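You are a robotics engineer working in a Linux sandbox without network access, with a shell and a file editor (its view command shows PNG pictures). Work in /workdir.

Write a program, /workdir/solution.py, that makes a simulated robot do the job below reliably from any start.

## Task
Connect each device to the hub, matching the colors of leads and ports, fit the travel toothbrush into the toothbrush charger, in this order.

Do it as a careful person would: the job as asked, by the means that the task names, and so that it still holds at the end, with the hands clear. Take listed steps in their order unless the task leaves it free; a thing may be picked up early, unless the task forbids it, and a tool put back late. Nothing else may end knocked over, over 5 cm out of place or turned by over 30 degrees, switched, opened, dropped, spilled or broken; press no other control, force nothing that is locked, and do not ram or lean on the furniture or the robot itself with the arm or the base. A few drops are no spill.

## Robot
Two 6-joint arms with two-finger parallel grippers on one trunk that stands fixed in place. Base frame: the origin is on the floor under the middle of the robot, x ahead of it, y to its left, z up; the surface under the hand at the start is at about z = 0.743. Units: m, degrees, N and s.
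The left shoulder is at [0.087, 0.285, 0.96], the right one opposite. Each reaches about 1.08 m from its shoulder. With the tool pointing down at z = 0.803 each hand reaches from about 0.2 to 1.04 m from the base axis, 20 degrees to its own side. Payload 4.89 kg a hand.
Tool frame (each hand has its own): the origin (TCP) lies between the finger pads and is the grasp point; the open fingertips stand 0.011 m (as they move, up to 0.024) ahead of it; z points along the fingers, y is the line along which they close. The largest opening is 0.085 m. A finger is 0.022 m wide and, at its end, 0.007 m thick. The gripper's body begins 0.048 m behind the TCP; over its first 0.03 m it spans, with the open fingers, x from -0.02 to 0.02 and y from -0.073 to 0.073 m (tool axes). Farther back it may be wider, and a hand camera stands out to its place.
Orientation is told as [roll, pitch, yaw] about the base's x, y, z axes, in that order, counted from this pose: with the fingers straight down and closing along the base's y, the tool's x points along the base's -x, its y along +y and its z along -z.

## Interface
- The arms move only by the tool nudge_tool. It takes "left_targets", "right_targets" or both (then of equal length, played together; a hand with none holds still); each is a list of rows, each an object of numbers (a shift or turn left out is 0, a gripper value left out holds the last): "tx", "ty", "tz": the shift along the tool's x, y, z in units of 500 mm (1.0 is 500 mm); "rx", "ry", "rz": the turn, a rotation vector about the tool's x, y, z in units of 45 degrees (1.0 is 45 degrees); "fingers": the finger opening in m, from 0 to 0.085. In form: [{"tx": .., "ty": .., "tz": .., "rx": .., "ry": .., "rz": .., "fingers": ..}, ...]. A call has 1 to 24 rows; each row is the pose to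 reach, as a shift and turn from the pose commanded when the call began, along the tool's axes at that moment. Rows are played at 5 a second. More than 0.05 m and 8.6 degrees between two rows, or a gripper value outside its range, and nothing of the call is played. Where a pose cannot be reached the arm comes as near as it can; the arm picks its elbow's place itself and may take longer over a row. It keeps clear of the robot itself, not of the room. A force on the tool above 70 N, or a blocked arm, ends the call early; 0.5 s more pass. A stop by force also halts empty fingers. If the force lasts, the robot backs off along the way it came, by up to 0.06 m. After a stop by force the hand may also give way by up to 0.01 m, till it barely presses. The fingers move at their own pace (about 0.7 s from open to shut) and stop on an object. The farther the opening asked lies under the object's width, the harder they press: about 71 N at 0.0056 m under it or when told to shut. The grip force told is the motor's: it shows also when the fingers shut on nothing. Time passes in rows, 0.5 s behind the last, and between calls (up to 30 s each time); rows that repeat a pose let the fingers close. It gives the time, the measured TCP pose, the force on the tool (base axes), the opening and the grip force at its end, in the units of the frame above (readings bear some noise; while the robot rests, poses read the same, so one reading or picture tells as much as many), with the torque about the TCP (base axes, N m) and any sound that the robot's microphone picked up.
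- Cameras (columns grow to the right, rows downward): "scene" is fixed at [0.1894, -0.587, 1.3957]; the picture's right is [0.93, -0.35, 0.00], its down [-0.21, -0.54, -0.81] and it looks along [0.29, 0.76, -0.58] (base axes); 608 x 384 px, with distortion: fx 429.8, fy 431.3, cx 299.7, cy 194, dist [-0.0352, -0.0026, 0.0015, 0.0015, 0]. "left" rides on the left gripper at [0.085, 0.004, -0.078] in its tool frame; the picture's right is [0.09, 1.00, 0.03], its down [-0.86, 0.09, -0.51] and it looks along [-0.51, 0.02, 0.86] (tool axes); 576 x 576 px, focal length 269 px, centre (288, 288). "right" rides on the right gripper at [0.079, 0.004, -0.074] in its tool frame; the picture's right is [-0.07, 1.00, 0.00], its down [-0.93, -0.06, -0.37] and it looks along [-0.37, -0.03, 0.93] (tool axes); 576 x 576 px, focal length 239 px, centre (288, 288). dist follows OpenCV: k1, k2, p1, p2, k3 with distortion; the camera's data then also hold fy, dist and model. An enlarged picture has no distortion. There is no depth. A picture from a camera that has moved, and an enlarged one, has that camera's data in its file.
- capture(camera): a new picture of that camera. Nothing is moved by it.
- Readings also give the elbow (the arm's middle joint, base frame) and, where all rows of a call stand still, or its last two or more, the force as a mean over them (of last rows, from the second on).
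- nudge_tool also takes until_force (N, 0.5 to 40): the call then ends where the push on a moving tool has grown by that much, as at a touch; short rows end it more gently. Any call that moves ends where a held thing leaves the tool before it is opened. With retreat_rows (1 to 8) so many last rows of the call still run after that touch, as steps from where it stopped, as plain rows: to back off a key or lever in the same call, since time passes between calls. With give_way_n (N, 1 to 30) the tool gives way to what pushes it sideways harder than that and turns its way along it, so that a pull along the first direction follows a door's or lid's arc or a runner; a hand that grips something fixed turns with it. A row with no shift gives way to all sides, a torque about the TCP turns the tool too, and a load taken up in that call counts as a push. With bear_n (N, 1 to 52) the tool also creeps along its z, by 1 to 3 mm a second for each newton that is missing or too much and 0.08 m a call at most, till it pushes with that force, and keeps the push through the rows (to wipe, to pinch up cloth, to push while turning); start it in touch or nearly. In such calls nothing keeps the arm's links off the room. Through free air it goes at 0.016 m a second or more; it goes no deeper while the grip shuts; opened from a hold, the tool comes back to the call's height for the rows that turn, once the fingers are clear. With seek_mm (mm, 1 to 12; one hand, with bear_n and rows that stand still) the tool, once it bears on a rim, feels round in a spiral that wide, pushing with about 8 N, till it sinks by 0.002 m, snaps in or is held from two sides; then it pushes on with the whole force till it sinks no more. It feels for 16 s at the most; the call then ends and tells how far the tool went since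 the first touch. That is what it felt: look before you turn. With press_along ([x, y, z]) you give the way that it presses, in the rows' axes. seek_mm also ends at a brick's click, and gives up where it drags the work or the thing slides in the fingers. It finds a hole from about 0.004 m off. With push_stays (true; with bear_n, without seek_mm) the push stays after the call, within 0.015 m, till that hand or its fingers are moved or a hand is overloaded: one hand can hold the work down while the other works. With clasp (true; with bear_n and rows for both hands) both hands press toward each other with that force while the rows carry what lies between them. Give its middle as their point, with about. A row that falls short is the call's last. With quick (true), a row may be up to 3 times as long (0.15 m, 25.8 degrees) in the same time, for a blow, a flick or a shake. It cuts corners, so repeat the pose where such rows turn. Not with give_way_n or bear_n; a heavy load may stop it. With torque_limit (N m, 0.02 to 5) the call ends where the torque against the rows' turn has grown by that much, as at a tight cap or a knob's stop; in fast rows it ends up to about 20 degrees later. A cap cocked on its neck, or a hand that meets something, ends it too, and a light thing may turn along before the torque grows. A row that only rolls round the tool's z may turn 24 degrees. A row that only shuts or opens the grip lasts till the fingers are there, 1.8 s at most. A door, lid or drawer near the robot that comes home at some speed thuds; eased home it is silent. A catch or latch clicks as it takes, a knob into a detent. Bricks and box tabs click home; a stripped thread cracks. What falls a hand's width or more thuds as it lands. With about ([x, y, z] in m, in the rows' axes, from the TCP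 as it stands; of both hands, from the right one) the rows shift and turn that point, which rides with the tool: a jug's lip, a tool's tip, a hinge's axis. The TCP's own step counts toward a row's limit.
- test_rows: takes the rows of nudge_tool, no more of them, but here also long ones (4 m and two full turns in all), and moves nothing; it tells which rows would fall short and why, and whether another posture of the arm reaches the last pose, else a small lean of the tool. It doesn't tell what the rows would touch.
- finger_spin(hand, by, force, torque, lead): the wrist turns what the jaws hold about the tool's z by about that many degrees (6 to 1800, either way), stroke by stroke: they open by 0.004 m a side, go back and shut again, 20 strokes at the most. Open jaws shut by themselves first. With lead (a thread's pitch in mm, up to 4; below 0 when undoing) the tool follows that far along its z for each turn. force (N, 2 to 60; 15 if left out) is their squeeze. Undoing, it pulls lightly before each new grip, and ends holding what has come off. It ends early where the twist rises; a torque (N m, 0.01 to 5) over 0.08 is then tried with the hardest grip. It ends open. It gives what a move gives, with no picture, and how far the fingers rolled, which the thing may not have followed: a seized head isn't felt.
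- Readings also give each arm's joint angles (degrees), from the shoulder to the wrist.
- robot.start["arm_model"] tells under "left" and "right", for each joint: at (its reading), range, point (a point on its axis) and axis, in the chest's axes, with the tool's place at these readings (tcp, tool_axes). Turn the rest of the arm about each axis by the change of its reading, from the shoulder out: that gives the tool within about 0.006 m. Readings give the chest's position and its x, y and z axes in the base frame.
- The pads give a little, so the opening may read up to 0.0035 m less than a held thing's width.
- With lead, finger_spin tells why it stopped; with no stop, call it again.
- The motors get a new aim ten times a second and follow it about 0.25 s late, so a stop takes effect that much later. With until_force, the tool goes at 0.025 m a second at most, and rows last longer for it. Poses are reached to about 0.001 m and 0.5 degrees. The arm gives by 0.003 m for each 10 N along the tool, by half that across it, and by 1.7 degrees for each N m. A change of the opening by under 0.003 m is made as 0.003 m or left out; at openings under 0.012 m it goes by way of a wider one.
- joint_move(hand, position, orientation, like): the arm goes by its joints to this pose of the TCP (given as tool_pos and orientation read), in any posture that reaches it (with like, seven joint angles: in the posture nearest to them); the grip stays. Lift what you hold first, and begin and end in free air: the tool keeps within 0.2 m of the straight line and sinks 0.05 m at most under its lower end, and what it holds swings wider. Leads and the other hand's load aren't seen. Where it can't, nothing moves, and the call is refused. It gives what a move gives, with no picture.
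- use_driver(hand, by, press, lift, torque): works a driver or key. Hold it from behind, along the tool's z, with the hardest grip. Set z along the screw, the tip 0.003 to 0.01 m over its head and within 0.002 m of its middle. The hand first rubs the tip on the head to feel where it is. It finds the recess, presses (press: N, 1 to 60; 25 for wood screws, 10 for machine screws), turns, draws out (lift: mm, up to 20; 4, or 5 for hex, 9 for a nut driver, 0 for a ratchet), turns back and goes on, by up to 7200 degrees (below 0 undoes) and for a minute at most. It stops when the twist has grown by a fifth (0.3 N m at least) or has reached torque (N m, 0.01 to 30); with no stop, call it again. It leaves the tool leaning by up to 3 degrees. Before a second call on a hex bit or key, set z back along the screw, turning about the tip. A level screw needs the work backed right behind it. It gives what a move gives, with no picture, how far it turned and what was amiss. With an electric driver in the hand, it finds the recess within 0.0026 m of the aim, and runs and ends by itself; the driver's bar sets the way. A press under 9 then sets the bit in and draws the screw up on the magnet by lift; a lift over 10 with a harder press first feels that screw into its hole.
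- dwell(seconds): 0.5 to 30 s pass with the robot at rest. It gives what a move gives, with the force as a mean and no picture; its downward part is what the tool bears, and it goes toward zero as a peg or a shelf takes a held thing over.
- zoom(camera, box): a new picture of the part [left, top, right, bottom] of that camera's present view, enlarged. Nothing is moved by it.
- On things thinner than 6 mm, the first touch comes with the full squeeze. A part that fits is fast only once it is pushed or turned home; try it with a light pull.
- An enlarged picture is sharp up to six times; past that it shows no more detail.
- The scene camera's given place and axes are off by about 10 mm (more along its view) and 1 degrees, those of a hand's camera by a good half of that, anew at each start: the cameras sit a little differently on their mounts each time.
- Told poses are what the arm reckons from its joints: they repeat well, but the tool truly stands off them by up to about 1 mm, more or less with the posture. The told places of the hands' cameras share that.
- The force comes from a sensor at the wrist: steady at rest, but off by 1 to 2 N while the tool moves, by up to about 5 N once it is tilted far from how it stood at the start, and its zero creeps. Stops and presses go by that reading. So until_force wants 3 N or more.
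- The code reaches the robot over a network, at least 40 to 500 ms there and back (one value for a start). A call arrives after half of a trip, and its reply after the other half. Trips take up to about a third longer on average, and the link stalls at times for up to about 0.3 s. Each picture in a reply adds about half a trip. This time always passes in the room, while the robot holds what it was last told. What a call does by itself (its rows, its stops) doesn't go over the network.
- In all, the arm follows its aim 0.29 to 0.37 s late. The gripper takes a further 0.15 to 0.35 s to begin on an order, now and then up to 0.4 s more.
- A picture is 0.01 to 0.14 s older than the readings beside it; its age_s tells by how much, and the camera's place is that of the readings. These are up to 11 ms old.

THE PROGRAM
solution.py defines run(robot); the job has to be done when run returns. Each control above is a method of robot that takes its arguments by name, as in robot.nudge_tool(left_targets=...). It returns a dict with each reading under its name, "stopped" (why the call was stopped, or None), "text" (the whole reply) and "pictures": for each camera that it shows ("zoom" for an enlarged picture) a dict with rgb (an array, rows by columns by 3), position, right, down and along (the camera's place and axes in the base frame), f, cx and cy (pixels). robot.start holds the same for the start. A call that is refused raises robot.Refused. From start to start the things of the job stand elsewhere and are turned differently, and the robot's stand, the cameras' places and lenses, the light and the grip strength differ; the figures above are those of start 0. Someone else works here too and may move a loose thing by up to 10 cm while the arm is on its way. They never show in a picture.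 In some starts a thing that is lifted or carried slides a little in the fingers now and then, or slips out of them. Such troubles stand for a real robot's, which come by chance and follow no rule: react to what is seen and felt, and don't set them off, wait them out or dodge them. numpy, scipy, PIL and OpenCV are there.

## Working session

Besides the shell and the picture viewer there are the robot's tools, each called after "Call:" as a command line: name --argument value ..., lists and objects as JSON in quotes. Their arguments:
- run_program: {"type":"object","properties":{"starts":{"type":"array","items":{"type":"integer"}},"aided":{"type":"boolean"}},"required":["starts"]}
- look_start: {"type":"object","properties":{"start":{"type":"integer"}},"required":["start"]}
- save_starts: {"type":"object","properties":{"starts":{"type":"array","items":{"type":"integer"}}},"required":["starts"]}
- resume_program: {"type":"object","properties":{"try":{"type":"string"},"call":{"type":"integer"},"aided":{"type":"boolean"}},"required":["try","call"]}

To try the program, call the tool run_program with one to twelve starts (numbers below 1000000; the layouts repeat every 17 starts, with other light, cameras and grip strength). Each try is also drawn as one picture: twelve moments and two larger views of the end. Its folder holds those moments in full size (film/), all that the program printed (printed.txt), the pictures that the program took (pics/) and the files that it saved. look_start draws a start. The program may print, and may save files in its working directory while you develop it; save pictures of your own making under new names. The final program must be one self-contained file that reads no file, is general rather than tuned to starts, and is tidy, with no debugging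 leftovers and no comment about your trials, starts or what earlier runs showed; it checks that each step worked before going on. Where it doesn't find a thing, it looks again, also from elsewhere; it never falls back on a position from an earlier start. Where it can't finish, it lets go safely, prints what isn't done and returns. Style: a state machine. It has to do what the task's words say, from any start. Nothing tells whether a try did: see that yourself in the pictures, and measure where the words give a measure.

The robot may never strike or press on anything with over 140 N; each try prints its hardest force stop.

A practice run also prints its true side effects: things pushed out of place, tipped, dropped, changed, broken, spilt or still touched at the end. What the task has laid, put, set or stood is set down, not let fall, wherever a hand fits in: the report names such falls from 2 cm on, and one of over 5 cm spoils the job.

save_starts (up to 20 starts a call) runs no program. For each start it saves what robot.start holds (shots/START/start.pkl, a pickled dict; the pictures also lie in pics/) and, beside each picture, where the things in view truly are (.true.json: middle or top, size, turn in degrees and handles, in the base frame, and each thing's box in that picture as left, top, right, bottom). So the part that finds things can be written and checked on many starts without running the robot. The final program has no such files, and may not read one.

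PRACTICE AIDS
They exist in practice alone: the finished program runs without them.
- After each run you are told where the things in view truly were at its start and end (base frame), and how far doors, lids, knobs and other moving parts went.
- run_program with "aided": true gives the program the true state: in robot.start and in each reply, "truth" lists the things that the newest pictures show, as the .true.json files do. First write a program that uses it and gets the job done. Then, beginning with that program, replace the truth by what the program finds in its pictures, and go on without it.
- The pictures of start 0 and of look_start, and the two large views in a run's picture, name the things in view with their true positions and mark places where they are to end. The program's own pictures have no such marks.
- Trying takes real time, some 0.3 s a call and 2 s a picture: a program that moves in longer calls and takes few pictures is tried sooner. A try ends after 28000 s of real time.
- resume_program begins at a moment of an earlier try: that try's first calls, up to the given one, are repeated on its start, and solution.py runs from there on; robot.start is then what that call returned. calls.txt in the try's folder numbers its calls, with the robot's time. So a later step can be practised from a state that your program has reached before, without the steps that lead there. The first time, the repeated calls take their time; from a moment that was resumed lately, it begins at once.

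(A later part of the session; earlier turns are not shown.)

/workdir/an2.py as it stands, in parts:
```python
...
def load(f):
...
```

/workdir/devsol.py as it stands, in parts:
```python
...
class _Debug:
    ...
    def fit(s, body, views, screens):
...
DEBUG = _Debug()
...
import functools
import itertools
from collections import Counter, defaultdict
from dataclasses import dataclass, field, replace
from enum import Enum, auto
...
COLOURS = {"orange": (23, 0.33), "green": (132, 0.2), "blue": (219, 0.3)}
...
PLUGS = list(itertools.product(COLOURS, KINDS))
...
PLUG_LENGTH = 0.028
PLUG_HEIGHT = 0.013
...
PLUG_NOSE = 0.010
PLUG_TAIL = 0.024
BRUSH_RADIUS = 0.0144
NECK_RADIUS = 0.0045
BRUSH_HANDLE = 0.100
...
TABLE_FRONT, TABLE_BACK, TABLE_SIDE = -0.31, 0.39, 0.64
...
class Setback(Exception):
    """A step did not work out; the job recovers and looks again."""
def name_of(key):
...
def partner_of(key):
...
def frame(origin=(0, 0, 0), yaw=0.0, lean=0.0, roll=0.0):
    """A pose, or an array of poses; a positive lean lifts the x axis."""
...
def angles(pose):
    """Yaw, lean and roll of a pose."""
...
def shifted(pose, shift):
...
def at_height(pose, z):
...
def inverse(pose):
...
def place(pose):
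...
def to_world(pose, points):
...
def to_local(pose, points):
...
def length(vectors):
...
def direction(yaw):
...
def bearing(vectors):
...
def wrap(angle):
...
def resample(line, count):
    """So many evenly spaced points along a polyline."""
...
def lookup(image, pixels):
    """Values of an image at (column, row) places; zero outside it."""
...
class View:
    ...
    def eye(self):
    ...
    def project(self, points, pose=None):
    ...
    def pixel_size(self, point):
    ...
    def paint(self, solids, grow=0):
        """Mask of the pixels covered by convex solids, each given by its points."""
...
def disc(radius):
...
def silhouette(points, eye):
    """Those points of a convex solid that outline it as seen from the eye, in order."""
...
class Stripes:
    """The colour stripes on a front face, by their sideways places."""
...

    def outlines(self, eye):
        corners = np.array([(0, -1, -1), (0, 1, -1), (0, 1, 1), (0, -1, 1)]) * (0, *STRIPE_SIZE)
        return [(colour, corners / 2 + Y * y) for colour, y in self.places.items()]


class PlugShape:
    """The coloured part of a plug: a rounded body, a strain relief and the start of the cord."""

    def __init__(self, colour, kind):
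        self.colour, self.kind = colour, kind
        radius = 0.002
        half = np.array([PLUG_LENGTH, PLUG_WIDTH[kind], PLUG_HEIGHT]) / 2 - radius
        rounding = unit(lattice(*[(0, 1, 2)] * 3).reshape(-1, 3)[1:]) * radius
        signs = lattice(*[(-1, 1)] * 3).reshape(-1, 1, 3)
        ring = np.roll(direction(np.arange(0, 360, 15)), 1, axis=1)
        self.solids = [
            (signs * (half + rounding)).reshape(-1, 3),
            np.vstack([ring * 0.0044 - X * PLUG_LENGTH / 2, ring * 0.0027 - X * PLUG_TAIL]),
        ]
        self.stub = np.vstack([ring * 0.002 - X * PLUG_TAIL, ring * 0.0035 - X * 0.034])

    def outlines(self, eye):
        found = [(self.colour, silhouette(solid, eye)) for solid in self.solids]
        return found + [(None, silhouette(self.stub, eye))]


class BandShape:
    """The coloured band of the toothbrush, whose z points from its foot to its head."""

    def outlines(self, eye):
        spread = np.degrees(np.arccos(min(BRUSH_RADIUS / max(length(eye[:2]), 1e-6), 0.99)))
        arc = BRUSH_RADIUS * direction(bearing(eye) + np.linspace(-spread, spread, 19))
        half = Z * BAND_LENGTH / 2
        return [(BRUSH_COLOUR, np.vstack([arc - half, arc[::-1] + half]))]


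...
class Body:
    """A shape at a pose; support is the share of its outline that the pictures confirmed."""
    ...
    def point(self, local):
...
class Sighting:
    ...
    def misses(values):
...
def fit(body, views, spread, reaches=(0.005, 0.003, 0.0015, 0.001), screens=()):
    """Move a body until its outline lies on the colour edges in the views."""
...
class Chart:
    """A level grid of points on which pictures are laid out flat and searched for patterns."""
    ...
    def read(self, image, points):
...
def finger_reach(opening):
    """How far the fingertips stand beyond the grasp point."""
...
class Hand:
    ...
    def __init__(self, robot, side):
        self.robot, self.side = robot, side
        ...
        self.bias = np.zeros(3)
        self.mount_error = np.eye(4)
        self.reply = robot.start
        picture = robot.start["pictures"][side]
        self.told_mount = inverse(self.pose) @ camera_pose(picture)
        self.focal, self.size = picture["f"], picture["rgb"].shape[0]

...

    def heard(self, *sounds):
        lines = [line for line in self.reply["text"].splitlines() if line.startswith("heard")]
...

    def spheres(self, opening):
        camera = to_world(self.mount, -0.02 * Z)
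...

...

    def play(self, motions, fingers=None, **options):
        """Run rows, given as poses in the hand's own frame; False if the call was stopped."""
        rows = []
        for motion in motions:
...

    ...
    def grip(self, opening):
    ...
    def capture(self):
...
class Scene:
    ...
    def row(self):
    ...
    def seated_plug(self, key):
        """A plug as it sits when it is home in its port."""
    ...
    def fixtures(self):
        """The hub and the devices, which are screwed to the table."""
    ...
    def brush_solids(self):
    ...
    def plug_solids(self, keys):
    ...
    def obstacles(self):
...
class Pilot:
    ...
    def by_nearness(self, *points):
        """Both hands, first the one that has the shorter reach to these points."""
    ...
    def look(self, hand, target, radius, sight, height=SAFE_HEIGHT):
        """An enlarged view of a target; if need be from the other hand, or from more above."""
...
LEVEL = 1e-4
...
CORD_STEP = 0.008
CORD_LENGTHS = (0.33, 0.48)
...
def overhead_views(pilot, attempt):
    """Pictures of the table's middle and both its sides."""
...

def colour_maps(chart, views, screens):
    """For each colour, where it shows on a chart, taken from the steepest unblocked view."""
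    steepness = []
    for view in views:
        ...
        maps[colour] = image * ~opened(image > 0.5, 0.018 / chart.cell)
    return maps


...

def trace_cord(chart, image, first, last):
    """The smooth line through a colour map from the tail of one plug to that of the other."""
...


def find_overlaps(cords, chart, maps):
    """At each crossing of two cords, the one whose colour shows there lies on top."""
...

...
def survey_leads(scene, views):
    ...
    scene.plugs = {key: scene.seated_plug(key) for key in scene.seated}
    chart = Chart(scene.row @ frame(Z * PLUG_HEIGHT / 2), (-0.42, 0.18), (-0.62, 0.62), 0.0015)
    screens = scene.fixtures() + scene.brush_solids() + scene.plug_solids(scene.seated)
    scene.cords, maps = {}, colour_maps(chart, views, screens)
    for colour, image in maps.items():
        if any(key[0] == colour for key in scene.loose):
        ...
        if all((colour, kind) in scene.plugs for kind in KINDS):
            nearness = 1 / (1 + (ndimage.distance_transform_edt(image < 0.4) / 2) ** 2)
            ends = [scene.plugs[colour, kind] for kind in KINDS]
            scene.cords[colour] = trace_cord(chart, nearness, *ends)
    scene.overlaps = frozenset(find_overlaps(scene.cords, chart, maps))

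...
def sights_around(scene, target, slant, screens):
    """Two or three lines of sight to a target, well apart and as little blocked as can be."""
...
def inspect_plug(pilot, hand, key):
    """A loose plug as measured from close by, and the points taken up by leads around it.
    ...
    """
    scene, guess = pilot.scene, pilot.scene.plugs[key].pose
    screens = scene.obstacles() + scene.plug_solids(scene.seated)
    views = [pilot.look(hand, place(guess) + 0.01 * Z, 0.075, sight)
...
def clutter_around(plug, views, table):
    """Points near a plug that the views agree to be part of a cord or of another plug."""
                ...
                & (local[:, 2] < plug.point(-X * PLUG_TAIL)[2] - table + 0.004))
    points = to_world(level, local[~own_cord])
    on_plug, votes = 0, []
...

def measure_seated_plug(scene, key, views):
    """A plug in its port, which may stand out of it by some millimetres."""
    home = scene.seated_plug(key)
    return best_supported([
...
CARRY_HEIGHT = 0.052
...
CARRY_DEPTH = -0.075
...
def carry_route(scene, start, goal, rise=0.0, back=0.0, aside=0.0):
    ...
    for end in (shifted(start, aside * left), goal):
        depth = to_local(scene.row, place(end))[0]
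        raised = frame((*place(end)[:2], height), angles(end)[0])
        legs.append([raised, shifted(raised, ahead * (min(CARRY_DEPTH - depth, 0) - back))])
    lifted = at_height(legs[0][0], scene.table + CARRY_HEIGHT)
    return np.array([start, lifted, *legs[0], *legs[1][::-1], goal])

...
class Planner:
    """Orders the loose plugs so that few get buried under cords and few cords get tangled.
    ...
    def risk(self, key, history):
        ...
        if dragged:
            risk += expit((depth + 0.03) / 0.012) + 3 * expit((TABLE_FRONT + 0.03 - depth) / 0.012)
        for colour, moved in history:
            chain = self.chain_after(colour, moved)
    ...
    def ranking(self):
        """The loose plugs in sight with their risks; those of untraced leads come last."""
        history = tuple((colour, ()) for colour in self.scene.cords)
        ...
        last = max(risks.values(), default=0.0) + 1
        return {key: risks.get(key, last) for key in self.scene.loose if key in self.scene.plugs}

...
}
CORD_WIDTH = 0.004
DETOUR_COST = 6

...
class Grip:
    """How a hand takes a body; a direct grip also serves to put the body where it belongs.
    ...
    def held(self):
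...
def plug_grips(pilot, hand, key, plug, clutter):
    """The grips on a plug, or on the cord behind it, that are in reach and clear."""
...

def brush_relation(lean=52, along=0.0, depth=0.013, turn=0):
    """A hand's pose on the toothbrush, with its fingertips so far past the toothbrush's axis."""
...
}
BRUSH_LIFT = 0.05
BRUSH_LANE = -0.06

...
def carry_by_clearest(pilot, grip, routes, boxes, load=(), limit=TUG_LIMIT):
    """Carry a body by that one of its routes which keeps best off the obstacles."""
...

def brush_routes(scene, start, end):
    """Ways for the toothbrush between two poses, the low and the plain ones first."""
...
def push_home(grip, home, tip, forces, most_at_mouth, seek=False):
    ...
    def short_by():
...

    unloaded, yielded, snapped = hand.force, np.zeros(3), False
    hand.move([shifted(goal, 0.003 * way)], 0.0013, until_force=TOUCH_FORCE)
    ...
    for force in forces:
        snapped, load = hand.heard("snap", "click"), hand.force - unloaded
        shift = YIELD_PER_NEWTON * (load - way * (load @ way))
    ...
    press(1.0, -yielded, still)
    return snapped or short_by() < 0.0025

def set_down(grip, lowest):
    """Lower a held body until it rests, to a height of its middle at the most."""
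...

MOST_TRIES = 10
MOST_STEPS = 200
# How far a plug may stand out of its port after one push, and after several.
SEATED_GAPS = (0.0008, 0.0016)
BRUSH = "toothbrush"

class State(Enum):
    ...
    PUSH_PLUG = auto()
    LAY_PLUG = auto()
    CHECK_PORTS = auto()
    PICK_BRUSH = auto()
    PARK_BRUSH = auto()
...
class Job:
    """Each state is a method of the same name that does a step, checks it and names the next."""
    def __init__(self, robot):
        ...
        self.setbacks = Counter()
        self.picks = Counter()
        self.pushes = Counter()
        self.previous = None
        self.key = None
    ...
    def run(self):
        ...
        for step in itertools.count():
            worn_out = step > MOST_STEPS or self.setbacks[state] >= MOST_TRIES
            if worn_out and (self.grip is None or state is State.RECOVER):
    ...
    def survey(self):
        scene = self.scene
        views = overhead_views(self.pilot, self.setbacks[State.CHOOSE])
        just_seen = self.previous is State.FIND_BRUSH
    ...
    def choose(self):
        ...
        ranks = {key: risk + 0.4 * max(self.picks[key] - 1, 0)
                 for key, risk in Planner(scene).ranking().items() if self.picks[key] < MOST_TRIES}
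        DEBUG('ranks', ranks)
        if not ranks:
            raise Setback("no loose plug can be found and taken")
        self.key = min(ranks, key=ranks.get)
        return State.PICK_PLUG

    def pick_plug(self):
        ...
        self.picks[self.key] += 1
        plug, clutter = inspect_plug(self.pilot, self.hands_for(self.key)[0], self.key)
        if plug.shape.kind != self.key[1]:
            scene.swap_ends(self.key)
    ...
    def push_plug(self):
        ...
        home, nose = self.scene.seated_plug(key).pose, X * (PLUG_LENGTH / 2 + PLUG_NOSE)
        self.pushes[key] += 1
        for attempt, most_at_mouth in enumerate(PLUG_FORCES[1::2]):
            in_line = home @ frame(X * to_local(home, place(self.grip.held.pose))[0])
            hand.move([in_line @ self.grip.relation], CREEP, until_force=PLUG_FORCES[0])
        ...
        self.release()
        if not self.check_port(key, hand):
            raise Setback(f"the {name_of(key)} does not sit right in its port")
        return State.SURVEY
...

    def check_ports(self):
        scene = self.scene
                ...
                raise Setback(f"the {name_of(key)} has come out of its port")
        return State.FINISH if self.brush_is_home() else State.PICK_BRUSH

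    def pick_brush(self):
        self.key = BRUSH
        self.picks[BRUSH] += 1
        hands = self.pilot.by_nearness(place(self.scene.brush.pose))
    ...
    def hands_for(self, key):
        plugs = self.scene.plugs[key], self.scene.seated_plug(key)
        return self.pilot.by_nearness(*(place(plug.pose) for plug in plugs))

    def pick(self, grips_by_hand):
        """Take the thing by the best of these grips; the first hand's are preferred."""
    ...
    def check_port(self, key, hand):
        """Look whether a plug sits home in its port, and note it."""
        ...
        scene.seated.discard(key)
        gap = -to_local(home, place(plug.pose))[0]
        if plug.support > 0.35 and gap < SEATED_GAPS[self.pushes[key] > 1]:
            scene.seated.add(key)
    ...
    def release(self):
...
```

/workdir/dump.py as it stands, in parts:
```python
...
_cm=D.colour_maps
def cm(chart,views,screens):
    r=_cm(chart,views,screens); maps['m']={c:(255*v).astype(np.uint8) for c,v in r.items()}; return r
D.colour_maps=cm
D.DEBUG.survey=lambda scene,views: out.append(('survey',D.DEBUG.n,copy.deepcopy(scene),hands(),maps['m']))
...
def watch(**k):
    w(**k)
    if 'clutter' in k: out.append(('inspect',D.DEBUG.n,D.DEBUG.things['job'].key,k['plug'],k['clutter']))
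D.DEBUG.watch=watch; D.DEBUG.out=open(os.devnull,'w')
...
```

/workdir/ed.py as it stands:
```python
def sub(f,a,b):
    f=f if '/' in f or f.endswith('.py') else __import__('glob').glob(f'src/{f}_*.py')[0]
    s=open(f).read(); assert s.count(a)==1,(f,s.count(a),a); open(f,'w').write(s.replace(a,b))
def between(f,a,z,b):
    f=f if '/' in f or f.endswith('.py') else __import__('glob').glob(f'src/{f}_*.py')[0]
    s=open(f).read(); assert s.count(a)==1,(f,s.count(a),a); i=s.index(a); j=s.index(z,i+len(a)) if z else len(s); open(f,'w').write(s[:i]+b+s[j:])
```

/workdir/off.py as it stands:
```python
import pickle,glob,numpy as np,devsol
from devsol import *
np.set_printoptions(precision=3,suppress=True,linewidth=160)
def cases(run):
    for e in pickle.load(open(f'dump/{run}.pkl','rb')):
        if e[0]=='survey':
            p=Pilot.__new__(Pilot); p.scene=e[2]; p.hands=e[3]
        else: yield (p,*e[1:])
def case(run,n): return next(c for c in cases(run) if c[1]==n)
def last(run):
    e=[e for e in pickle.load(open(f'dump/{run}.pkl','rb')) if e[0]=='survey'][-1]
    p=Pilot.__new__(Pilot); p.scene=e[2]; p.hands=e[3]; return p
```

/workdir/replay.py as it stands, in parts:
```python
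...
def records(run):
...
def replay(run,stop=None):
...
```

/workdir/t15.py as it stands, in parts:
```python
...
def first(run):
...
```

```bash
cd /workdir && cp -r src src_022 && cat > e.py <<'E'
from ed import *
# A, C
between('7','        depth = to_local(scene.row, place(end))[0]\n','    return np.array([start, lifted','''        depth, (yaw, _, roll) = to_local(scene.row, place(end))[0], angles(end)
        raised = frame((*place(end)[:2], height), yaw, roll=roll)
        legs.append([raised, shifted(raised, ahead * (min(CARRY_DEPTH - depth, 0) - back))])
    lifted = at_height(legs[0][0], max(start[2, 3], scene.table + CARRY_HEIGHT))
''')
# E
sub('7','''            risk += expit((depth + 0.03) / 0.012) + 3 * expit((TABLE_FRONT + 0.03 - depth) / 0.012)
''','''            before = to_local(self.scene.row, place(self.scene.plugs[key].pose))[0]
            off_edge = min(depth, before - 0.04) - TABLE_FRONT
            risk += expit((depth + 0.03) / 0.012) + 3 * expit((0.03 - off_edge) / 0.012)
''')
# shapes
sub('1','PLUG_TAIL = 0.024\n','PLUG_TAIL = 0.024\nCORD_WIDTH = 0.004\n')
sub('8','CORD_WIDTH = 0.004\n','')
sub('2','class PlugShape:','''def ring(x, radius):
    return X * x + radius * np.roll(direction(np.arange(0, 360, 15)), 1, axis=1)


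class PlugShape:''')
between('2','        ring = np.roll(direction','\n    def outlines(self, eye):\n        found','''        self.solids = [(signs * (half + rounding)).reshape(-1, 3),
                       np.vstack([ring(-PLUG_LENGTH / 2, 0.0044), ring(-PLUG_TAIL, 0.0027)])]
        self.stub = np.vstack([ring(-PLUG_TAIL, 0.002), ring(-0.034, 0.0035)])
''')
sub('2','class BandShape:','''class CordShape:
    """A short piece of a cord."""

    def __init__(self, colour):
        self.colour = colour

    def outlines(self, eye):
        solid = np.vstack([ring(x, CORD_WIDTH / 2) for x in (-0.012, 0.012)])
        return [(self.colour, silhouette(solid, eye))]


class BandShape:''')
# maps
between('6','def colour_maps(','    steepness = []','''def colour_maps(scene, views):
    """A chart of the table, and where each colour shows on it in the steepest unblocked view."""
    chart = Chart(scene.row @ frame(Z * PLUG_HEIGHT / 2), (-0.42, 0.18), (-0.62, 0.62), 0.0015)
    screens = scene.fixtures() + scene.brush_solids() + scene.plug_solids(scene.seated)
''')
sub('6','    return maps\n','    return chart, maps\n')
between('6','def trace_cord(','def find_overlaps','''def trace_cord(chart, image, first, last=None):
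    """The smooth line through a colour map from one plug's tail to the other's, or to its end."""
    nearness = 1 / (1 + (ndimage.distance_transform_edt(image < 0.4) / 2) ** 2)
    start, *ends = (plug.point(-X * PLUG_TAIL) * (1, 1, 0) for plug in (first, last) if plug)
    turns = np.linspace(-36, 36, 13)
    paths, yaws, scores = start[None, None], angles(first.pose)[:1] + 180, np.zeros(1)
    best, best_score = None, -np.inf
    for along in np.arange(CORD_STEP, CORD_LENGTHS[1], CORD_STEP):
        parents = np.repeat(np.arange(len(paths)), len(turns))
        yaws = (yaws[:, None] + turns).ravel()
        tips = paths[parents, -1] + CORD_STEP * direction(yaws)
        fresh = length(paths[parents] - tips[:, None]).min(1) > 0.6 * CORD_STEP
        scores = (scores[:, None] - (turns / 50) ** 2 - 0.4).ravel()
        scores += fresh * chart.read(nearness, tips)
        if last:
            scores -= np.maximum(along + length(tips - ends) - CORD_LENGTHS[1], 0) / 0.004
        order = np.argsort(-scores)
        states = np.c_[tips[:, :2] / 0.003, wrap(yaws) / 12].round()[order]
        keep = order[np.sort(np.unique(states, axis=0, return_index=True)[1])[:500]]
        paths = np.hstack([paths[parents[keep]], tips[keep, None]])
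        yaws, scores, finish = yaws[keep], scores[keep], scores[keep]
        if last:
            finish -= (length(paths[:, -1] - ends) / 0.004 + 100 * (along < CORD_LENGTHS[0])
                       + np.abs(wrap(yaws - angles(last.pose)[0])) / 20)
        if finish.max() > best_score:
            best, best_score = paths[finish.argmax()], finish.max()
    return np.vstack([best[:-1], *ends])


''')
between('6','    chart = Chart(scene.row @ frame(Z * PLUG_HEIGHT / 2), (-0.42, 0.18), (-0.62, 0.62), 0.0015)\n    screens = scene.fixtures() + scene.brush_solids() + scene.plug_solids(scene.seated)\n    scene.cords','    for colour, image in maps','''    scene.cords, (chart, maps) = {}, colour_maps(scene, views)
''')
sub('6','''            nearness = 1 / (1 + (ndimage.distance_transform_edt(image < 0.4) / 2) ** 2)
            ends = [scene.plugs[colour, kind] for kind in KINDS]
            scene.cords[colour] = trace_cord(chart, nearness, *ends)
''','''            ends = [scene.plugs[colour, kind] for kind in KINDS]
            scene.cords[colour] = trace_cord(chart, image, *ends)
''')
# B
between('6','    points = to_world(level, local[~own_cord])','\n\ndef measure_seated_plug','''    points, on_plug, votes = to_world(level, local), 0, []
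    for view in views:
        size = view.pixel_size(place(plug.pose))
        pixels = view.project(points)
        outline = view.paint([plug.point(solid) for solid in plug.shape.solids], 0.001 / size)
        on_plug = on_plug + lookup(outline, pixels)
        votes.append([lookup(cv2.erode(mask.astype(np.uint8), disc(0.0007 / size)), pixels) > 0.5
                      for mask in view.mask.values()])
    votes, most = np.array(votes), min(2, len(views))
    coloured = votes.any(1).all(0) & (votes.sum(0).max(0) >= most)
    foreign = votes[:, [colour != plug.shape.colour for colour in COLOURS]].all(0).any(0)
    return points[foreign | coloured & ~own_cord & (on_plug < most - 0.5)]


def inspect_cord(pilot, key):
    """The last free piece of cord on the table on the way to a lost plug, to which it points."""
    scene, (colour, _) = pilot.scene, key
    chart, maps = colour_maps(scene, overhead_views(pilot, 0))
    line = trace_cord(chart, maps.pop(colour), scene.plugs[partner_of(key)])
    poses = frame(line[1:-1] + Z * (scene.table + CORD_WIDTH), bearing(line[2:] - line[:-2]))
    depths = to_local(scene.row, place(poses))[:, 0]
    room = chart.read(ndimage.distance_transform_edt(sum(maps.values()) < 0.4), place(poses))
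    free = ((np.minimum.accumulate(depths) > TABLE_FRONT + 0.04) & (depths < CARRY_DEPTH)
            & (room * chart.cell > 0.018))
    for pose in poses[free][::-4]:
        hand = pilot.by_nearness(place(pose))[0]
        views = [pilot.look(hand, place(pose), 0.075, sight)
                 for sight in sights_around(scene, place(pose), 27, scene.obstacles())]
        piece = fit(Body(CordShape(colour), pose), views, (0.001, 0.006, 0.006, LEVEL, 8, 8, 0.1),
                    (0.012, 0.006, 0.003, 0.0015))
        DEBUG('cord piece', inverse(pose) @ piece.pose, piece)
        if piece.support > 0.45:
            return piece
    raise Setback(f"no piece of the {colour} cord lies free")
''')
sub('6','''    scene, guess = pilot.scene, pilot.scene.plugs[key].pose
''','''    if key not in pilot.scene.plugs:
        raise Setback(f"the {name_of(key)} is not in sight")
    scene, guess = pilot.scene, pilot.scene.plugs[key].pose
''')
# ranking
sub('7','The loose plugs in sight with their risks; those of untraced leads come last.','The loose plugs with their risks; then come those of untraced leads, then unseen ones.')
sub('7','{key: risks.get(key, last) for key in self.scene.loose if key in self.scene.plugs}','''{key: risks.get(key, last + (key not in self.scene.plugs))
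                for key in self.scene.loose}''')
sub('8','def brush_relation(','''def cord_grips(pilot, hand, piece):
    """The grips from straight above on a piece of cord."""
    scene, yaw = pilot.scene, angles(piece.pose)[0]
    height = max(piece.pose[2, 3] - 0.008, scene.table + 0.001) + finger_reach(0)
    poses = frame((*place(piece.pose)[:2], height), [yaw, yaw + 180])
    return [Grip(hand, piece, inverse(piece.pose) @ pose, CORD_WIDTH, 0.018, False,
                 abs(wrap(angles(pose)[0] - scene.facing)) / 45) for pose in poses]


def brush_relation(''')
sub('8','def brush_routes(','''def haul(pilot, grip, key, limit):
    """Lift a cord until the plug at its end hangs free, and lay it out along the row."""
    scene, routes = pilot.scene, []
    anchor, home = (to_local(scene.row, place(plug.pose))[1]
                    for plug in (scene.plugs[partner_of(key)], scene.seated_plug(key)))
    for side in np.sign(home - anchor) * np.array([1, -1]):
        way = frame(HAUL_ROUTE * (1, side, 1) + Y * anchor, 90 * side)
        routes.append([grip.held.pose, *scene.row @ way])
    carry_by_clearest(pilot, grip, routes, scene.obstacles(), limit=limit)


def brush_routes(''')
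sub('8','BRUSH_LIFT = 0.05\n','HAUL_ROUTE = np.array([(-0.14, 0.06, 0.2), (-0.16, -0.06, 0.03)])\nBRUSH_LIFT = 0.05\n')
# snaps
between('3','    def heard(self','    def spheres','')
sub('3','''        self.reply = robot.start
''','''        self.reply = robot.start
        self.snaps_heard = 0
''')
sub('3','''**options)
        return not self.reply["stopped"]''','''**options)
        self.snaps_heard += len(re.findall(r"^heard.*(snap|click)", self.reply["text"], re.M))
        return not self.reply["stopped"]''')
sub('1','import itertools\n','import itertools\nimport re\n')
sub('8','unloaded, yielded, snapped = hand.force, np.zeros(3), False','unloaded, yielded, snaps = hand.force, np.zeros(3), hand.snaps_heard')
sub('8','hand.heard("snap", "click")','hand.snaps_heard > snaps')
sub('8','return snapped or short_by()','return hand.snaps_heard > snaps or short_by()')
sub('9','''# How far a plug may stand out of its port after one push, and after several.
SEATED_GAPS = (0.0008, 0.0016)
''','''# A plug is home once it has snapped in, or had this many pushes, and shows no wider gap.
SILENT_PUSHES, SEATED_GAP = 3, 0.0017
''')
sub('9','''        self.pushes[key] += 1
''','''        self.pushes[key] += 1
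        snaps = hand.snaps_heard
''')
sub('9','''        if not self.check_port(key, hand):
            raise Setback(f"the {name_of(key)} does not sit''','''        latched = hand.snaps_heard > snaps or self.pushes[key] >= SILENT_PUSHES
        if not (latched and self.check_port(key, hand)):
            raise Setback(f"the {name_of(key)} does not sit''')
sub('9','''        gap = -to_local(home, place(plug.pose))[0]
        if plug.support > 0.35 and gap < SEATED_GAPS[self.pushes[key] > 1]:''','''        if plug.support > 0.35 and -to_local(home, place(plug.pose))[0] < SEATED_GAP:''')
# haul state
sub('9','    LAY_PLUG = auto()\n','    LAY_PLUG = auto()\n    HAUL_LEAD = auto()\n')
sub('9','        self.picks = Counter()\n','        self.picks = Counter()\n        self.misses = Counter()\n')
sub('9','overhead_views(self.pilot, self.setbacks[State.CHOOSE])','overhead_views(self.pilot, self.misses[self.key])')
sub('9','''            raise Setback("no loose plug can be found and taken")
        self.key = min(ranks, key=ranks.get)
        return State.PICK_PLUG
''','''            return State.FINISH
        self.key = min(ranks, key=ranks.get)
        lost = self.misses[self.key] > 1 and partner_of(self.key) in scene.plugs
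        return State.HAUL_LEAD if lost else State.PICK_PLUG
''')
sub('9','''        plug, clutter = inspect_plug(self.pilot, self.hands_for(self.key)[0], self.key)
''','''        self.misses[self.key] += 1
        plug, clutter = inspect_plug(self.pilot, self.hands_for(self.key)[0], self.key)
        del self.misses[self.key]
''')
sub('9','''    def check_ports(self):''','''    def haul_lead(self):
        """Fetch by its cord a plug that is hidden or hangs over the table's edge."""
        del self.misses[self.key]
        piece = inspect_cord(self.pilot, self.key)
        self.pick([cord_grips(self.pilot, hand, piece)
                   for hand in self.pilot.by_nearness(place(piece.pose))])
        haul(self.pilot, self.grip, self.key, self.tug_limit)
        set_down(self.grip, self.scene.table)
        self.release()
        return State.SURVEY

    def check_ports(self):''')
sub('9','''        plugs = self.scene.plugs[key], self.scene.seated_plug(key)
        return self.pilot.by_nearness(*(place(plug.pose) for plug in plugs))''','''        plugs = self.scene.plugs.get(key), self.scene.seated_plug(key)
        return self.pilot.by_nearness(*(place(plug.pose) for plug in plugs if plug))''')
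E
python3 e.py && python3 build.py only && awk 'length>100 && !/DEBUG/ {print FILENAME": "FNR}' src/*.py; cat t14.py | head -30; cat build.py
```

```text
2316 lines
from off import *
import time
def plan(scene,w):
    devsol.TANGLE_RISK=w
    P.outlook.cache_clear()
    h,o=tuple((c,()) for c in scene.cords),scene.overlaps; s=[];R=T=0
    while (r:=P.outlook(h,o)):
        k=min(r,key=r.get); risk=P.risk(k,h); t,h,o=P.move(k,h,o); R+=risk;T+=t
        s.append(k[0][0]+k[1][0]+'*'*t+(f'({risk:.1f})' if risk>0.3 else ''))
    return f'{R:.1f} T{T} '+' '.join(s)
for f in sorted(glob.glob('dump/01[49]*')):
    e=pickle.load(open(f,'rb'))[0]; scene=e[2]
    if len(e)>4:
        chart=Chart(scene.row @ frame(Z * PLUG_HEIGHT / 2), (-0.42, 0.18), (-0.62, 0.62), 0.0015)
        scene.overlaps=frozenset(find_overlaps(scene.cords,chart,{c:v/255 for c,v in e[4].items()}))
    P=Planner(scene); t=time.time(); P.ranking(); t=time.time()-t
    print(f[14:-4],f'{t:.1f}s',plan(scene,0),'|',plan(scene,1),'|',plan(scene,3)[:6])
import sys,glob,re
dev=len(sys.argv)>1
text='\n'.join(open(f).read().rstrip('\n')+'\n\n' for f in sorted(glob.glob('src/*.py'))).rstrip('\n')+'\n'
devtext=open('dev_head.py').read()+text+open('dev_tail.py').read()+(open('inject.py').read() if 'inject' in sys.argv else '')
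open('devsol.py','w').write(devtext)
clean=''.join(l for l in text.splitlines(True) if not l.lstrip().startswith('DEBUG'))
if not (dev and sys.argv[1]=='only'): open('solution.py','w').write(devtext if dev else clean)
print(len(clean.splitlines()),'lines')
```

```bash
cd /workdir && cat > e.py <<'E'
from ed import *
sub('9','self.misses[self.key] > 1 and','self.misses[self.key] > 2 and')
sub('9','MOST_TRIES = 10\nMOST_STEPS = 200\n','MOST_PICKS, MOST_SETBACKS, MOST_STEPS = 10, 16, 240\n')
sub('9','self.setbacks[state] >= MOST_TRIES','self.setbacks[state] >= MOST_SETBACKS')
sub('9','self.picks[key] < MOST_TRIES','self.picks[key] < MOST_PICKS')
sub('dump.py','''def cm(chart,views,screens):
    r=_cm(chart,views,screens); maps['m']={c:(255*v).astype(np.uint8) for c,v in r.items()}; return r
''','''def cm(*a):
    r=_cm(*a); maps['m']={c:(255*v).astype(np.uint8) for c,v in (r if len(a)==3 else r[1]).items()}; return r
_ca=D.clutter_around
def ca(plug,views,table):
    maps['v']=[]
    for v in views:
        c=copy.copy(v); c.told=v.pose; c.hand=__import__('types').SimpleNamespace(mount_error=np.eye(4),bias=np.zeros(3)); c.rgb=c.tint=c.grey=None; maps['v'].append(c)
    return _ca(plug,views,table)
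D.clutter_around=ca
''')
sub('dump.py',"k['plug'],k['clutter']))","k['plug'],k['clutter'],maps['v']))")
E
python3 e.py && python3 build.py only && (timeout 560 python3 dump.py 022_start212 424 & timeout 560 python3 dump.py 022_start221 190; wait)
```

```text
2315 lines
stop
022_start221 7 191
PICK_PLUG: the green flat plug is not where it was seen
CARRY_PLUG: the thing was held up on its way
LAY_PLUG: the thing was held up on its way
RECOVER: the left hand was stopped in row 11 (left hand): the force on the tool changed by as much as was asked; the commanded pose now lies on the row's line, as far along as the tool got
LAY_PLUG: there is no clear way to carry the thing
LAY_PLUG: there is no clear way to carry the thing
LAY_PLUG: there is no clear way to carry the thing
LAY_PLUG: there is no clear way to carry the thing
LAY_PLUG: there is no clear way to carry the thing
LAY_PLUG: there is no clear way to carry the thing
LAY_PLUG: there is no clear way to carry the thing
LAY_PLUG: there is no clear way to carry the thing
stop
022_start212 23 425
```

```bash
cd /workdir && cat > t20.py <<'E'
from off import *
import os,time
DEBUG.out=open(os.devnull,'w')
def show(p,key,plug,cl):
    hands=p.by_nearness(place(plug.pose),place(p.scene.seated_plug(key).pose))
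    gs=sorted([replace(g,cost=g.cost+2*r) for r,h in enumerate(hands) for g in plug_grips(p,h,key,plug,cl)],key=lambda g:g.cost)
    for g in gs[:3]: print('   ',len(cl),g.hand.side,place(g.relation)*1e3,angles(g.relation).round(),f'open {g.opening:.3f} run {np.sum(g.run_up*g.body.pose[:3,0]):.3f} {g.direct} {g.cost:.1f}')
for run,n in (('022_start212',220),('022_start221',181)):
    p,_,key,plug,cl,views=case(run,n); print(run,key)
    show(p,key,plug,cl); show(p,key,plug,clutter_around(plug,views,p.scene.table))
for f in sorted(glob.glob('dump/0[12][92]*')):
    out=[]
    for e in pickle.load(open(f,'rb')):
        if e[0]!='survey' or len(e)<5: continue
        s=e[2]; chart=Chart(s.row @ frame(Z * PLUG_HEIGHT / 2), (-0.42, 0.18), (-0.62, 0.62), 0.0015)
        changed=False
        for c,old in s.cords.items():
            new=trace_cord(chart,e[4][c]/255,*[s.plugs[c,k] for k in KINDS])
            d=length(resample(old,50)-resample(new,50)).max()
            if d>0.008: out.append(f'{e[1]}{c[0]} {length(np.diff(old,axis=0)).sum():.2f}>{length(np.diff(new,axis=0)).sum():.2f} d{d:.3f}'); changed=True
            s.cords[c]=new
        if '212' in f and e[1] in(87,282): out.append(str({k[0][0]+k[1][0]:round(float(v),2) for k,v in Planner(s).ranking().items()}))
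    print(f[5:-4],out)
E
timeout 550 python3 t20.py
```

```text
022_start212 ('green', 'round')
    8727 left [-10.142   0.     21.589] [-0. 25.  0.] open 0.024 run 0.000 True 5.8
    8727 left [-6.196  0.    21.213] [-0. 15.  0.] open 0.024 run 0.000 True 6.8
    8727 left [-10.142   0.     21.589] [-0. 25.  0.] open 0.018 run 0.000 True 6.8Traceback (most recent call last):
  File "/workdir/t20.py", line 10, in <module>
    show(p,key,plug,cl); show(p,key,plug,clutter_around(plug,views,p.scene.table))
                                         ~~~~~~~~~~~~~~^^^^^^^^^^^^^^^^^^^^^^^^^^
  File "/workdir/devsol.py", line 1428, in clutter_around
    outline = view.paint([plug.point(solid) for solid in plug.shape.solids], 0.001 / size)
  File "/workdir/devsol.py", line 324, in paint
    canvas = np.zeros(self.grey.shape, np.uint8)
                      ^^^^^^^^^^^^^^^
AttributeError: 'NoneType' object has no attribute 'shape'
```

```bash
cd /workdir && sed -i 's/c.rgb=c.tint=c.grey=None/c.rgb=c.tint=None; c.grey=c.mask["blue"]/' dump.py && sed -i 's/^    show(p,key,plug,cl); /    for v in views: v.grey=v.mask["blue"]\n    show(p,key,plug,cl); /' t20.py && timeout 550 python3 t20.py
```

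```text
022_start212 ('green', 'round')
    8727 left [-10.142   0.     21.589] [-0. 25.  0.] open 0.024 run 0.000 True 5.8
    8727 left [-6.196  0.    21.213] [-0. 15.  0.] open 0.024 run 0.000 True 6.8
    8727 left [-10.142   0.     21.589] [-0. 25.  0.] open 0.018 run 0.000 True 6.8
    8853 left [-13.142   0.     21.589] [-0. 25.  0.] open 0.018 run -0.034 True 11.3
    8853 left [-16.142  -0.     21.589] [ 0. 25. -0.] open 0.018 run -0.034 True 11.5
    8853 left [-16.778   0.     21.166] [-0. 35.  0.] open 0.018 run -0.034 True 11.6
022_start221 ('blue', 'round')
    7845 right [-10.145   0.     22.036] [-0. 25.  0.] open 0.024 run 0.000 True 20.2
    7845 right [-8.145  0.    22.052] [ 0. 25. -0.] open 0.024 run 0.000 True 20.8
    7845 right [-13.145  -0.     22.012] [ 0. 25. -0.] open 0.024 run 0.000 True 21.2
    7880 right [-10.145   0.     22.036] [-0. 25.  0.] open 0.024 run 0.000 True 20.2
    7880 right [-8.145  0.    22.052] [ 0. 25. -0.] open 0.024 run 0.000 True 20.8
    7880 right [-13.145  -0.     22.012] [ 0. 25. -0.] open 0.024 run 0.000 True 21.2
019_start25 ['227o 0.67>0.40 d0.195']
019_start31 ['313o 0.34>0.41 d0.061', '340o 0.34>0.35 d0.015', '380g 0.42>0.48 d0.043']
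019_start36 []
019_start37 []
019_start38 []
019_start40 ['114o 0.40>0.40 d0.010', '366o 0.42>0.42 d0.022']
019_start42 ['116o 0.41>0.41 d0.011']
019_start43 ['114o 0.39>0.39 d0.009', '204o 0.40>0.41 d0.013', '346g 0.53>0.42 d0.088', '375o 0.41>0.42 d0.008', '375g 0.40>0.42 d0.029']
022_start212 ['87o 0.73>0.41 d0.212', "{'of': 3.25, 'or': 5.47, 'gf': 1.26, 'gr': 1.02, 'bf': 0.87, 'br': 0.07}", '109o 0.73>0.42 d0.210', '138o 0.73>0.41 d0.210', '167o 0.73>0.42 d0.208', '167g 0.73>0.46 d0.210', '184o 0.73>0.41 d0.218', '184g 0.79>0.46 d0.238', '214o 0.40>0.39 d0.017', '251o 0.73>0.41 d0.215', '282o 0.75>0.45 d0.191', "{'of': 2.43, 'or': 4.47, 'bf': 1.02}", '309o 0.72>0.42 d0.206', '338o 0.73>0.41 d0.215', '365o 0.73>0.43 d0.193', '392o 0.73>0.41 d0.216']
022_start221 []
```

```bash
cd /workdir && cat dev_tail.py; python3 pics.py 022_start221 4 400 176-185; ls runs | cut -c1-3 | uniq -c | tr '\n' ' '; sed -n '420,426p' runs/022_start212/calls.txt | cut -c1-120
```

```text
class _Recorder:
    def __init__(s, robot):
        s._r = robot; s.start = robot.start; s.Refused = robot.Refused
        s._f = None if type(robot).__name__ == 'Fake' else open('rec.txt', 'w')
        if s._f: DEBUG.out = open('log.txt', 'w')
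        s._put('start', {}, robot.start)
    def _put(s, name, kw, rep):
        DEBUG.t = rep.get('time_s', DEBUG.t)
        for t in rep.get('truth') or []: DEBUG.truth[t['name']] = t
        if s._f:
            r = dict(rep); r['pictures'] = {k: dict(p, rgb=int(p['rgb'].sum())) for k, p in (rep.get('pictures') or {}).items()}
            r['text'] = '\n'.join(l for l in r.get('text', '').splitlines() if not l.startswith(('left', 'right', 'chest', 'time_s')))
            kw = {k: len(v) if k.endswith('targets') else v for k, v in kw.items()}
            print(_json.dumps((name, kw, r), default=lambda a: a.tolist(), separators=(',', ':')), file=s._f, flush=True)
        for line in rep.get('text', '').splitlines():
            if name != 'start' and not line.startswith(('left_', 'right_', 'chest', 'time_s', 'left joints', 'right joints')) and name not in ('zoom', 'capture'): DEBUG('   >>', line[:170])
    def __getattr__(s, name):
        def call(**kw):
            DEBUG.n += 1
            rep = getattr(s._r, name)(**kw); s._put(name, kw, rep); return rep
        return call
_run = run
def run(robot):
    t0 = _time.process_time()
    try: _run(_Recorder(robot))
    except Exception: print(_tb.format_exc())
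    DEBUG('cpu', _time.process_time() - t0)
#INJECT
      1 002       1 003       3 005       1 006       1 007       4 008       1 009       3 010       6 011       3 012       3 013      12 014      10 015       8 016       1 017       1 018       8 019      12 020       4 021      12 022       1 cle       7 dev 420 1164.2 s zoom
421 1168.0 s nudge_tool
422 1168.2 s zoom
423 1168.5 s zoom
424 1176.7 s nudge_tool
425 1176.9 s zoom
426 1179.5 s nudge_tool
```

View /workdir/v/t.png

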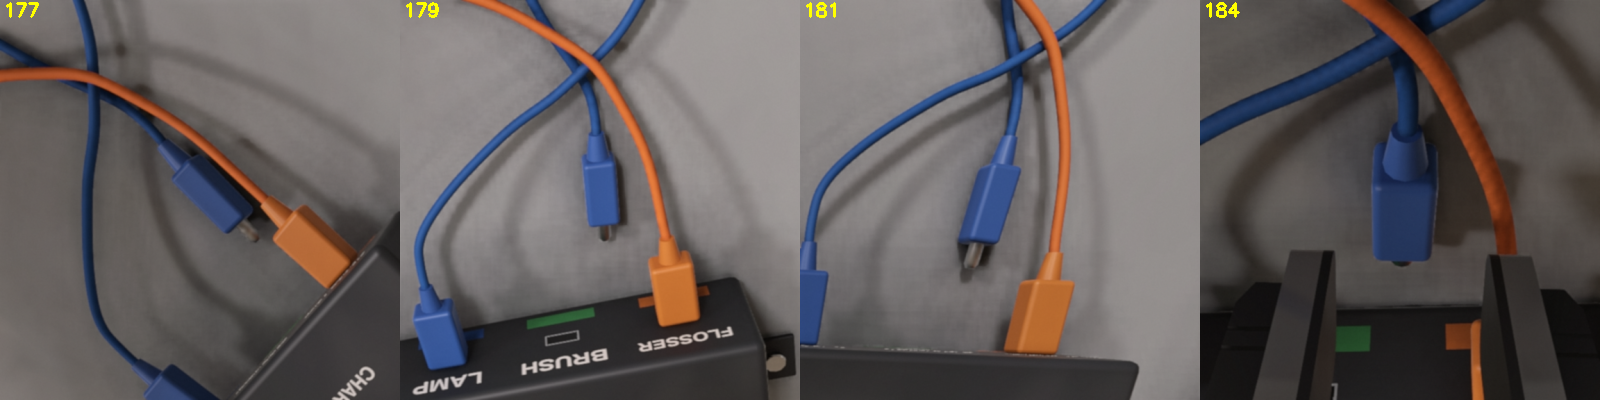

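```bash
cd /workdir && cat > mkresume.py <<'E'
# mkresume.py RUN seated(e.g. br gf)
import sys,json,replay
arm=next(replay.records(sys.argv[1]))[2]['arm_model']
open('inject.py','w').write(f'''
_run2 = run
class _Proxy:
    def __init__(s, robot):
        s._r = robot
        s.start = dict(robot.start); s.start.setdefault('arm_model', {arm!r})
        s.start['pictures'] = {{c: robot.capture(camera=c)['pictures'][c] for c in ('left', 'right')}}
    def __getattr__(s, n): return getattr(s._r, n)
def run(robot): _run2(_Proxy(robot))
_fd = Job.find_devices
def _fd2(self):
    r = _fd(self)
    self.scene.seated = {{k for k in PLUGS if k[0][0] + k[1][0] in {sys.argv[2:]!r}}}
    return r
Job.find_devices = _fd2
''')
E
python3 mkresume.py 022_start212 br gf gr or && python3 build.py dev inject && cp devsol.py runs/devsol_023.py
```

```text
2315 lines
```

Call:
resume_program --try "022_start212" --call 423 --aided true

```text
start 212: the program ran to its end; ended at 1688 s after 301 calls; force stops 0; side effects: none; picture: runs/023_start212/film.png
truly, at the start (base frame, m): green lead middle [0.446, 0.148, 0.743]; green flat plug middle [0.571, 0.222, 0.746], turned -106.0 degrees; green round plug middle [0.547, 0.029, 0.746], turned -105.0 degrees; orange lead middle [0.316, -0.275, 0.736]; orange flat plug middle [0.354, -0.125, 0.746], turned -86.0 degrees; orange round plug middle [0.467, -0.414, 0.746], turned -118.0 degrees; blue lead middle [0.465, 0.037, 0.742]; blue flat plug middle [0.579, 0.125, 0.746], turned -106.0 degrees; blue round plug middle [0.562, -0.106, 0.746], turned -111.0 degrees; travel toothbrush middle [0.537, -0.35, 0.825], turned -104.0 degrees; toothbrush charger top [0.691, 0.102, 0.786], turned -95.0 degrees
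truly, at the end (base frame, m): green lead middle [0.556, -0.023, 0.753]; green flat plug middle [0.631, -0.068, 0.764], turned -95.0 degrees; green round plug middle [0.644, 0.107, 0.765], turned -95.0 degrees; orange lead middle [0.437, 0.21, 0.733]; orange flat plug middle [0.321, 0.201, 0.599], turned 19.0 degrees; orange round plug middle [0.655, 0.236, 0.765], turned -95.0 degrees; blue lead middle [0.526, -0.095, 0.748]; blue flat plug middle [0.631, 0.004, 0.749], turned -65.0 degrees; blue round plug middle [0.613, -0.252, 0.765], turned -96.0 degrees; travel toothbrush middle [0.627, -0.398, 0.825], turned -104.0 degrees; toothbrush charger top [0.691, 0.102, 0.786], turned -95.0 degrees
FIND_DEVICES: a device is not in sight
FIND_DEVICES: a device is not in sight
FIND_DEVICES: a device is not in sight
FIND_DEVICES: a device is not in sight
FIND_DEVICES: a device is not in sight
FIND_DEVICES: a device is not in sight
FIND_DEVICES: a device is not in sight
FIND_DEVICES: a device is not in sight
FIND_DEVICES: a device is not in sight
FIND_DEVICES: a device is not in sight
FIND_DEVICES: a device is not in sight
FIND_DEVICES: a device is not in sight
FIND_DEVICES: a device is not in sight
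FIND_DEVICES: a device is not in sight
FIND_DEVICES: a device is not in sight
FIND_DEVICES: a device is not in sight
Not done: the orange flat plug is not in its port.
Not done: the orange round plug is not in its port.
Not done: the green flat plug is not in its port.
Not done: the green round plug is not in its port.
Not done: the blue flat plug is not in its port.
Not done: the blue round plug is not in its port.
Not done: the toothbrush is not in its charger.
```

```bash
cd /workdir && cat > mkresume.py <<'E'
# mkresume.py RUN call
import sys,json,replay,pickle,devsol
arm=next(replay.records(sys.argv[1]))[2]['arm_model']
e=[e for e in pickle.load(open(f'dump/{sys.argv[1]}.pkl','rb')) if e[0]=='survey' and e[1]<=int(sys.argv[2])][-1]
s,hands=e[2:4]
def body(b): return f"Body({'Stripes(%r)'%({k:float(v) for k,v in b.shape.places.items()},) if hasattr(b.shape,'places') else 'BandShape()'}, np.array({b.pose.tolist()}), {float(b.scale)})"
open('inject.py','w').write(f'''
_run2 = run
class _Proxy:
    def __init__(s, robot):
        s._r = robot
        s.start = dict(robot.start); s.start.setdefault('arm_model', {arm!r})
        s.start['pictures'] = {{c: robot.capture(camera=c)['pictures'][c] for c in ('left', 'right')}}
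    def __getattr__(s, n): return getattr(s._r, n)
def run(robot): _run2(_Proxy(robot))
def _fh(self):
    s = self.scene
    s.hub = {body(s.hub)}
    s.devices = {{{', '.join(f'{c!r}: {body(d)}' for c,d in s.devices.items())}}}
    s.charger = s.devices[{[c for c,d in s.devices.items() if d is s.charger][0]!r}]
    s.brush = {body(s.brush)}
    s.seated = {s.seated!r}
    for h, (b, m) in zip(self.pilot.hands, {[(h.bias.tolist(),h.mount_error.tolist()) for h in hands]!r}):
        h.bias, h.mount_error = np.array(b), np.array(m)
    return State.FIND_BRUSH
Job.find_hub = _fh
''')
E
python3 mkresume.py 022_start212 423 && python3 build.py dev inject && cp devsol.py runs/devsol_024.py
```

```text
2315 lines
```

Call:
resume_program --try "022_start212" --call 423 --aided true

```text
start 212: the program ran to its end; ended at 2099 s after 352 calls; force stops 0; side effects: none; picture: runs/024_start212/film.png
truly, at the start (base frame, m): green lead middle [0.446, 0.148, 0.743]; green flat plug middle [0.571, 0.222, 0.746], turned -106.0 degrees; green round plug middle [0.547, 0.029, 0.746], turned -105.0 degrees; orange lead middle [0.316, -0.275, 0.736]; orange flat plug middle [0.354, -0.125, 0.746], turned -86.0 degrees; orange round plug middle [0.467, -0.414, 0.746], turned -118.0 degrees; blue lead middle [0.465, 0.037, 0.742]; blue flat plug middle [0.579, 0.125, 0.746], turned -106.0 degrees; blue round plug middle [0.562, -0.106, 0.746], turned -111.0 degrees; travel toothbrush middle [0.537, -0.35, 0.825], turned -104.0 degrees; toothbrush charger top [0.691, 0.102, 0.786], turned -95.0 degrees
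truly, at the end (base frame, m): green lead middle [0.553, -0.01, 0.751]; green flat plug middle [0.631, -0.068, 0.764], turned -95.0 degrees; green round plug middle [0.644, 0.106, 0.765], turned -94.0 degrees; orange lead middle [0.539, 0.112, 0.758]; orange flat plug middle [0.635, -0.022, 0.764], turned 85.0 degrees; orange round plug middle [0.655, 0.236, 0.765], turned -95.0 degrees; blue lead middle [0.544, -0.078, 0.755]; blue flat plug middle [0.568, 0.091, 0.755], turned 107.0 degrees; blue round plug middle [0.613, -0.252, 0.765], turned -96.0 degrees; travel toothbrush middle [0.627, -0.398, 0.825], turned -104.0 degrees; toothbrush charger top [0.691, 0.102, 0.786], turned -95.0 degrees
LAY_PLUG: the thing was held up on its way
PICK_PLUG: the fingers did not close on the thing alone
PICK_PLUG: the fingers did not close on the thing alone
PICK_PLUG: the fingers did not close on the thing alone
PICK_PLUG: the fingers did not close on the thing alone
PICK_PLUG: the orange flat plug is not in sight
PICK_PLUG: the orange flat plug is not where it was seen
PICK_PLUG: the fingers did not close on the thing alone
PICK_PLUG: the orange flat plug is not in sight
PICK_PLUG: the fingers did not close on the thing alone
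PICK_PLUG: the fingers did not close on the thing alone
PICK_PLUG: the blue flat plug is not where it was seen
Not done: the blue flat plug is not in its port.
Not done: the toothbrush is not in its charger.
```

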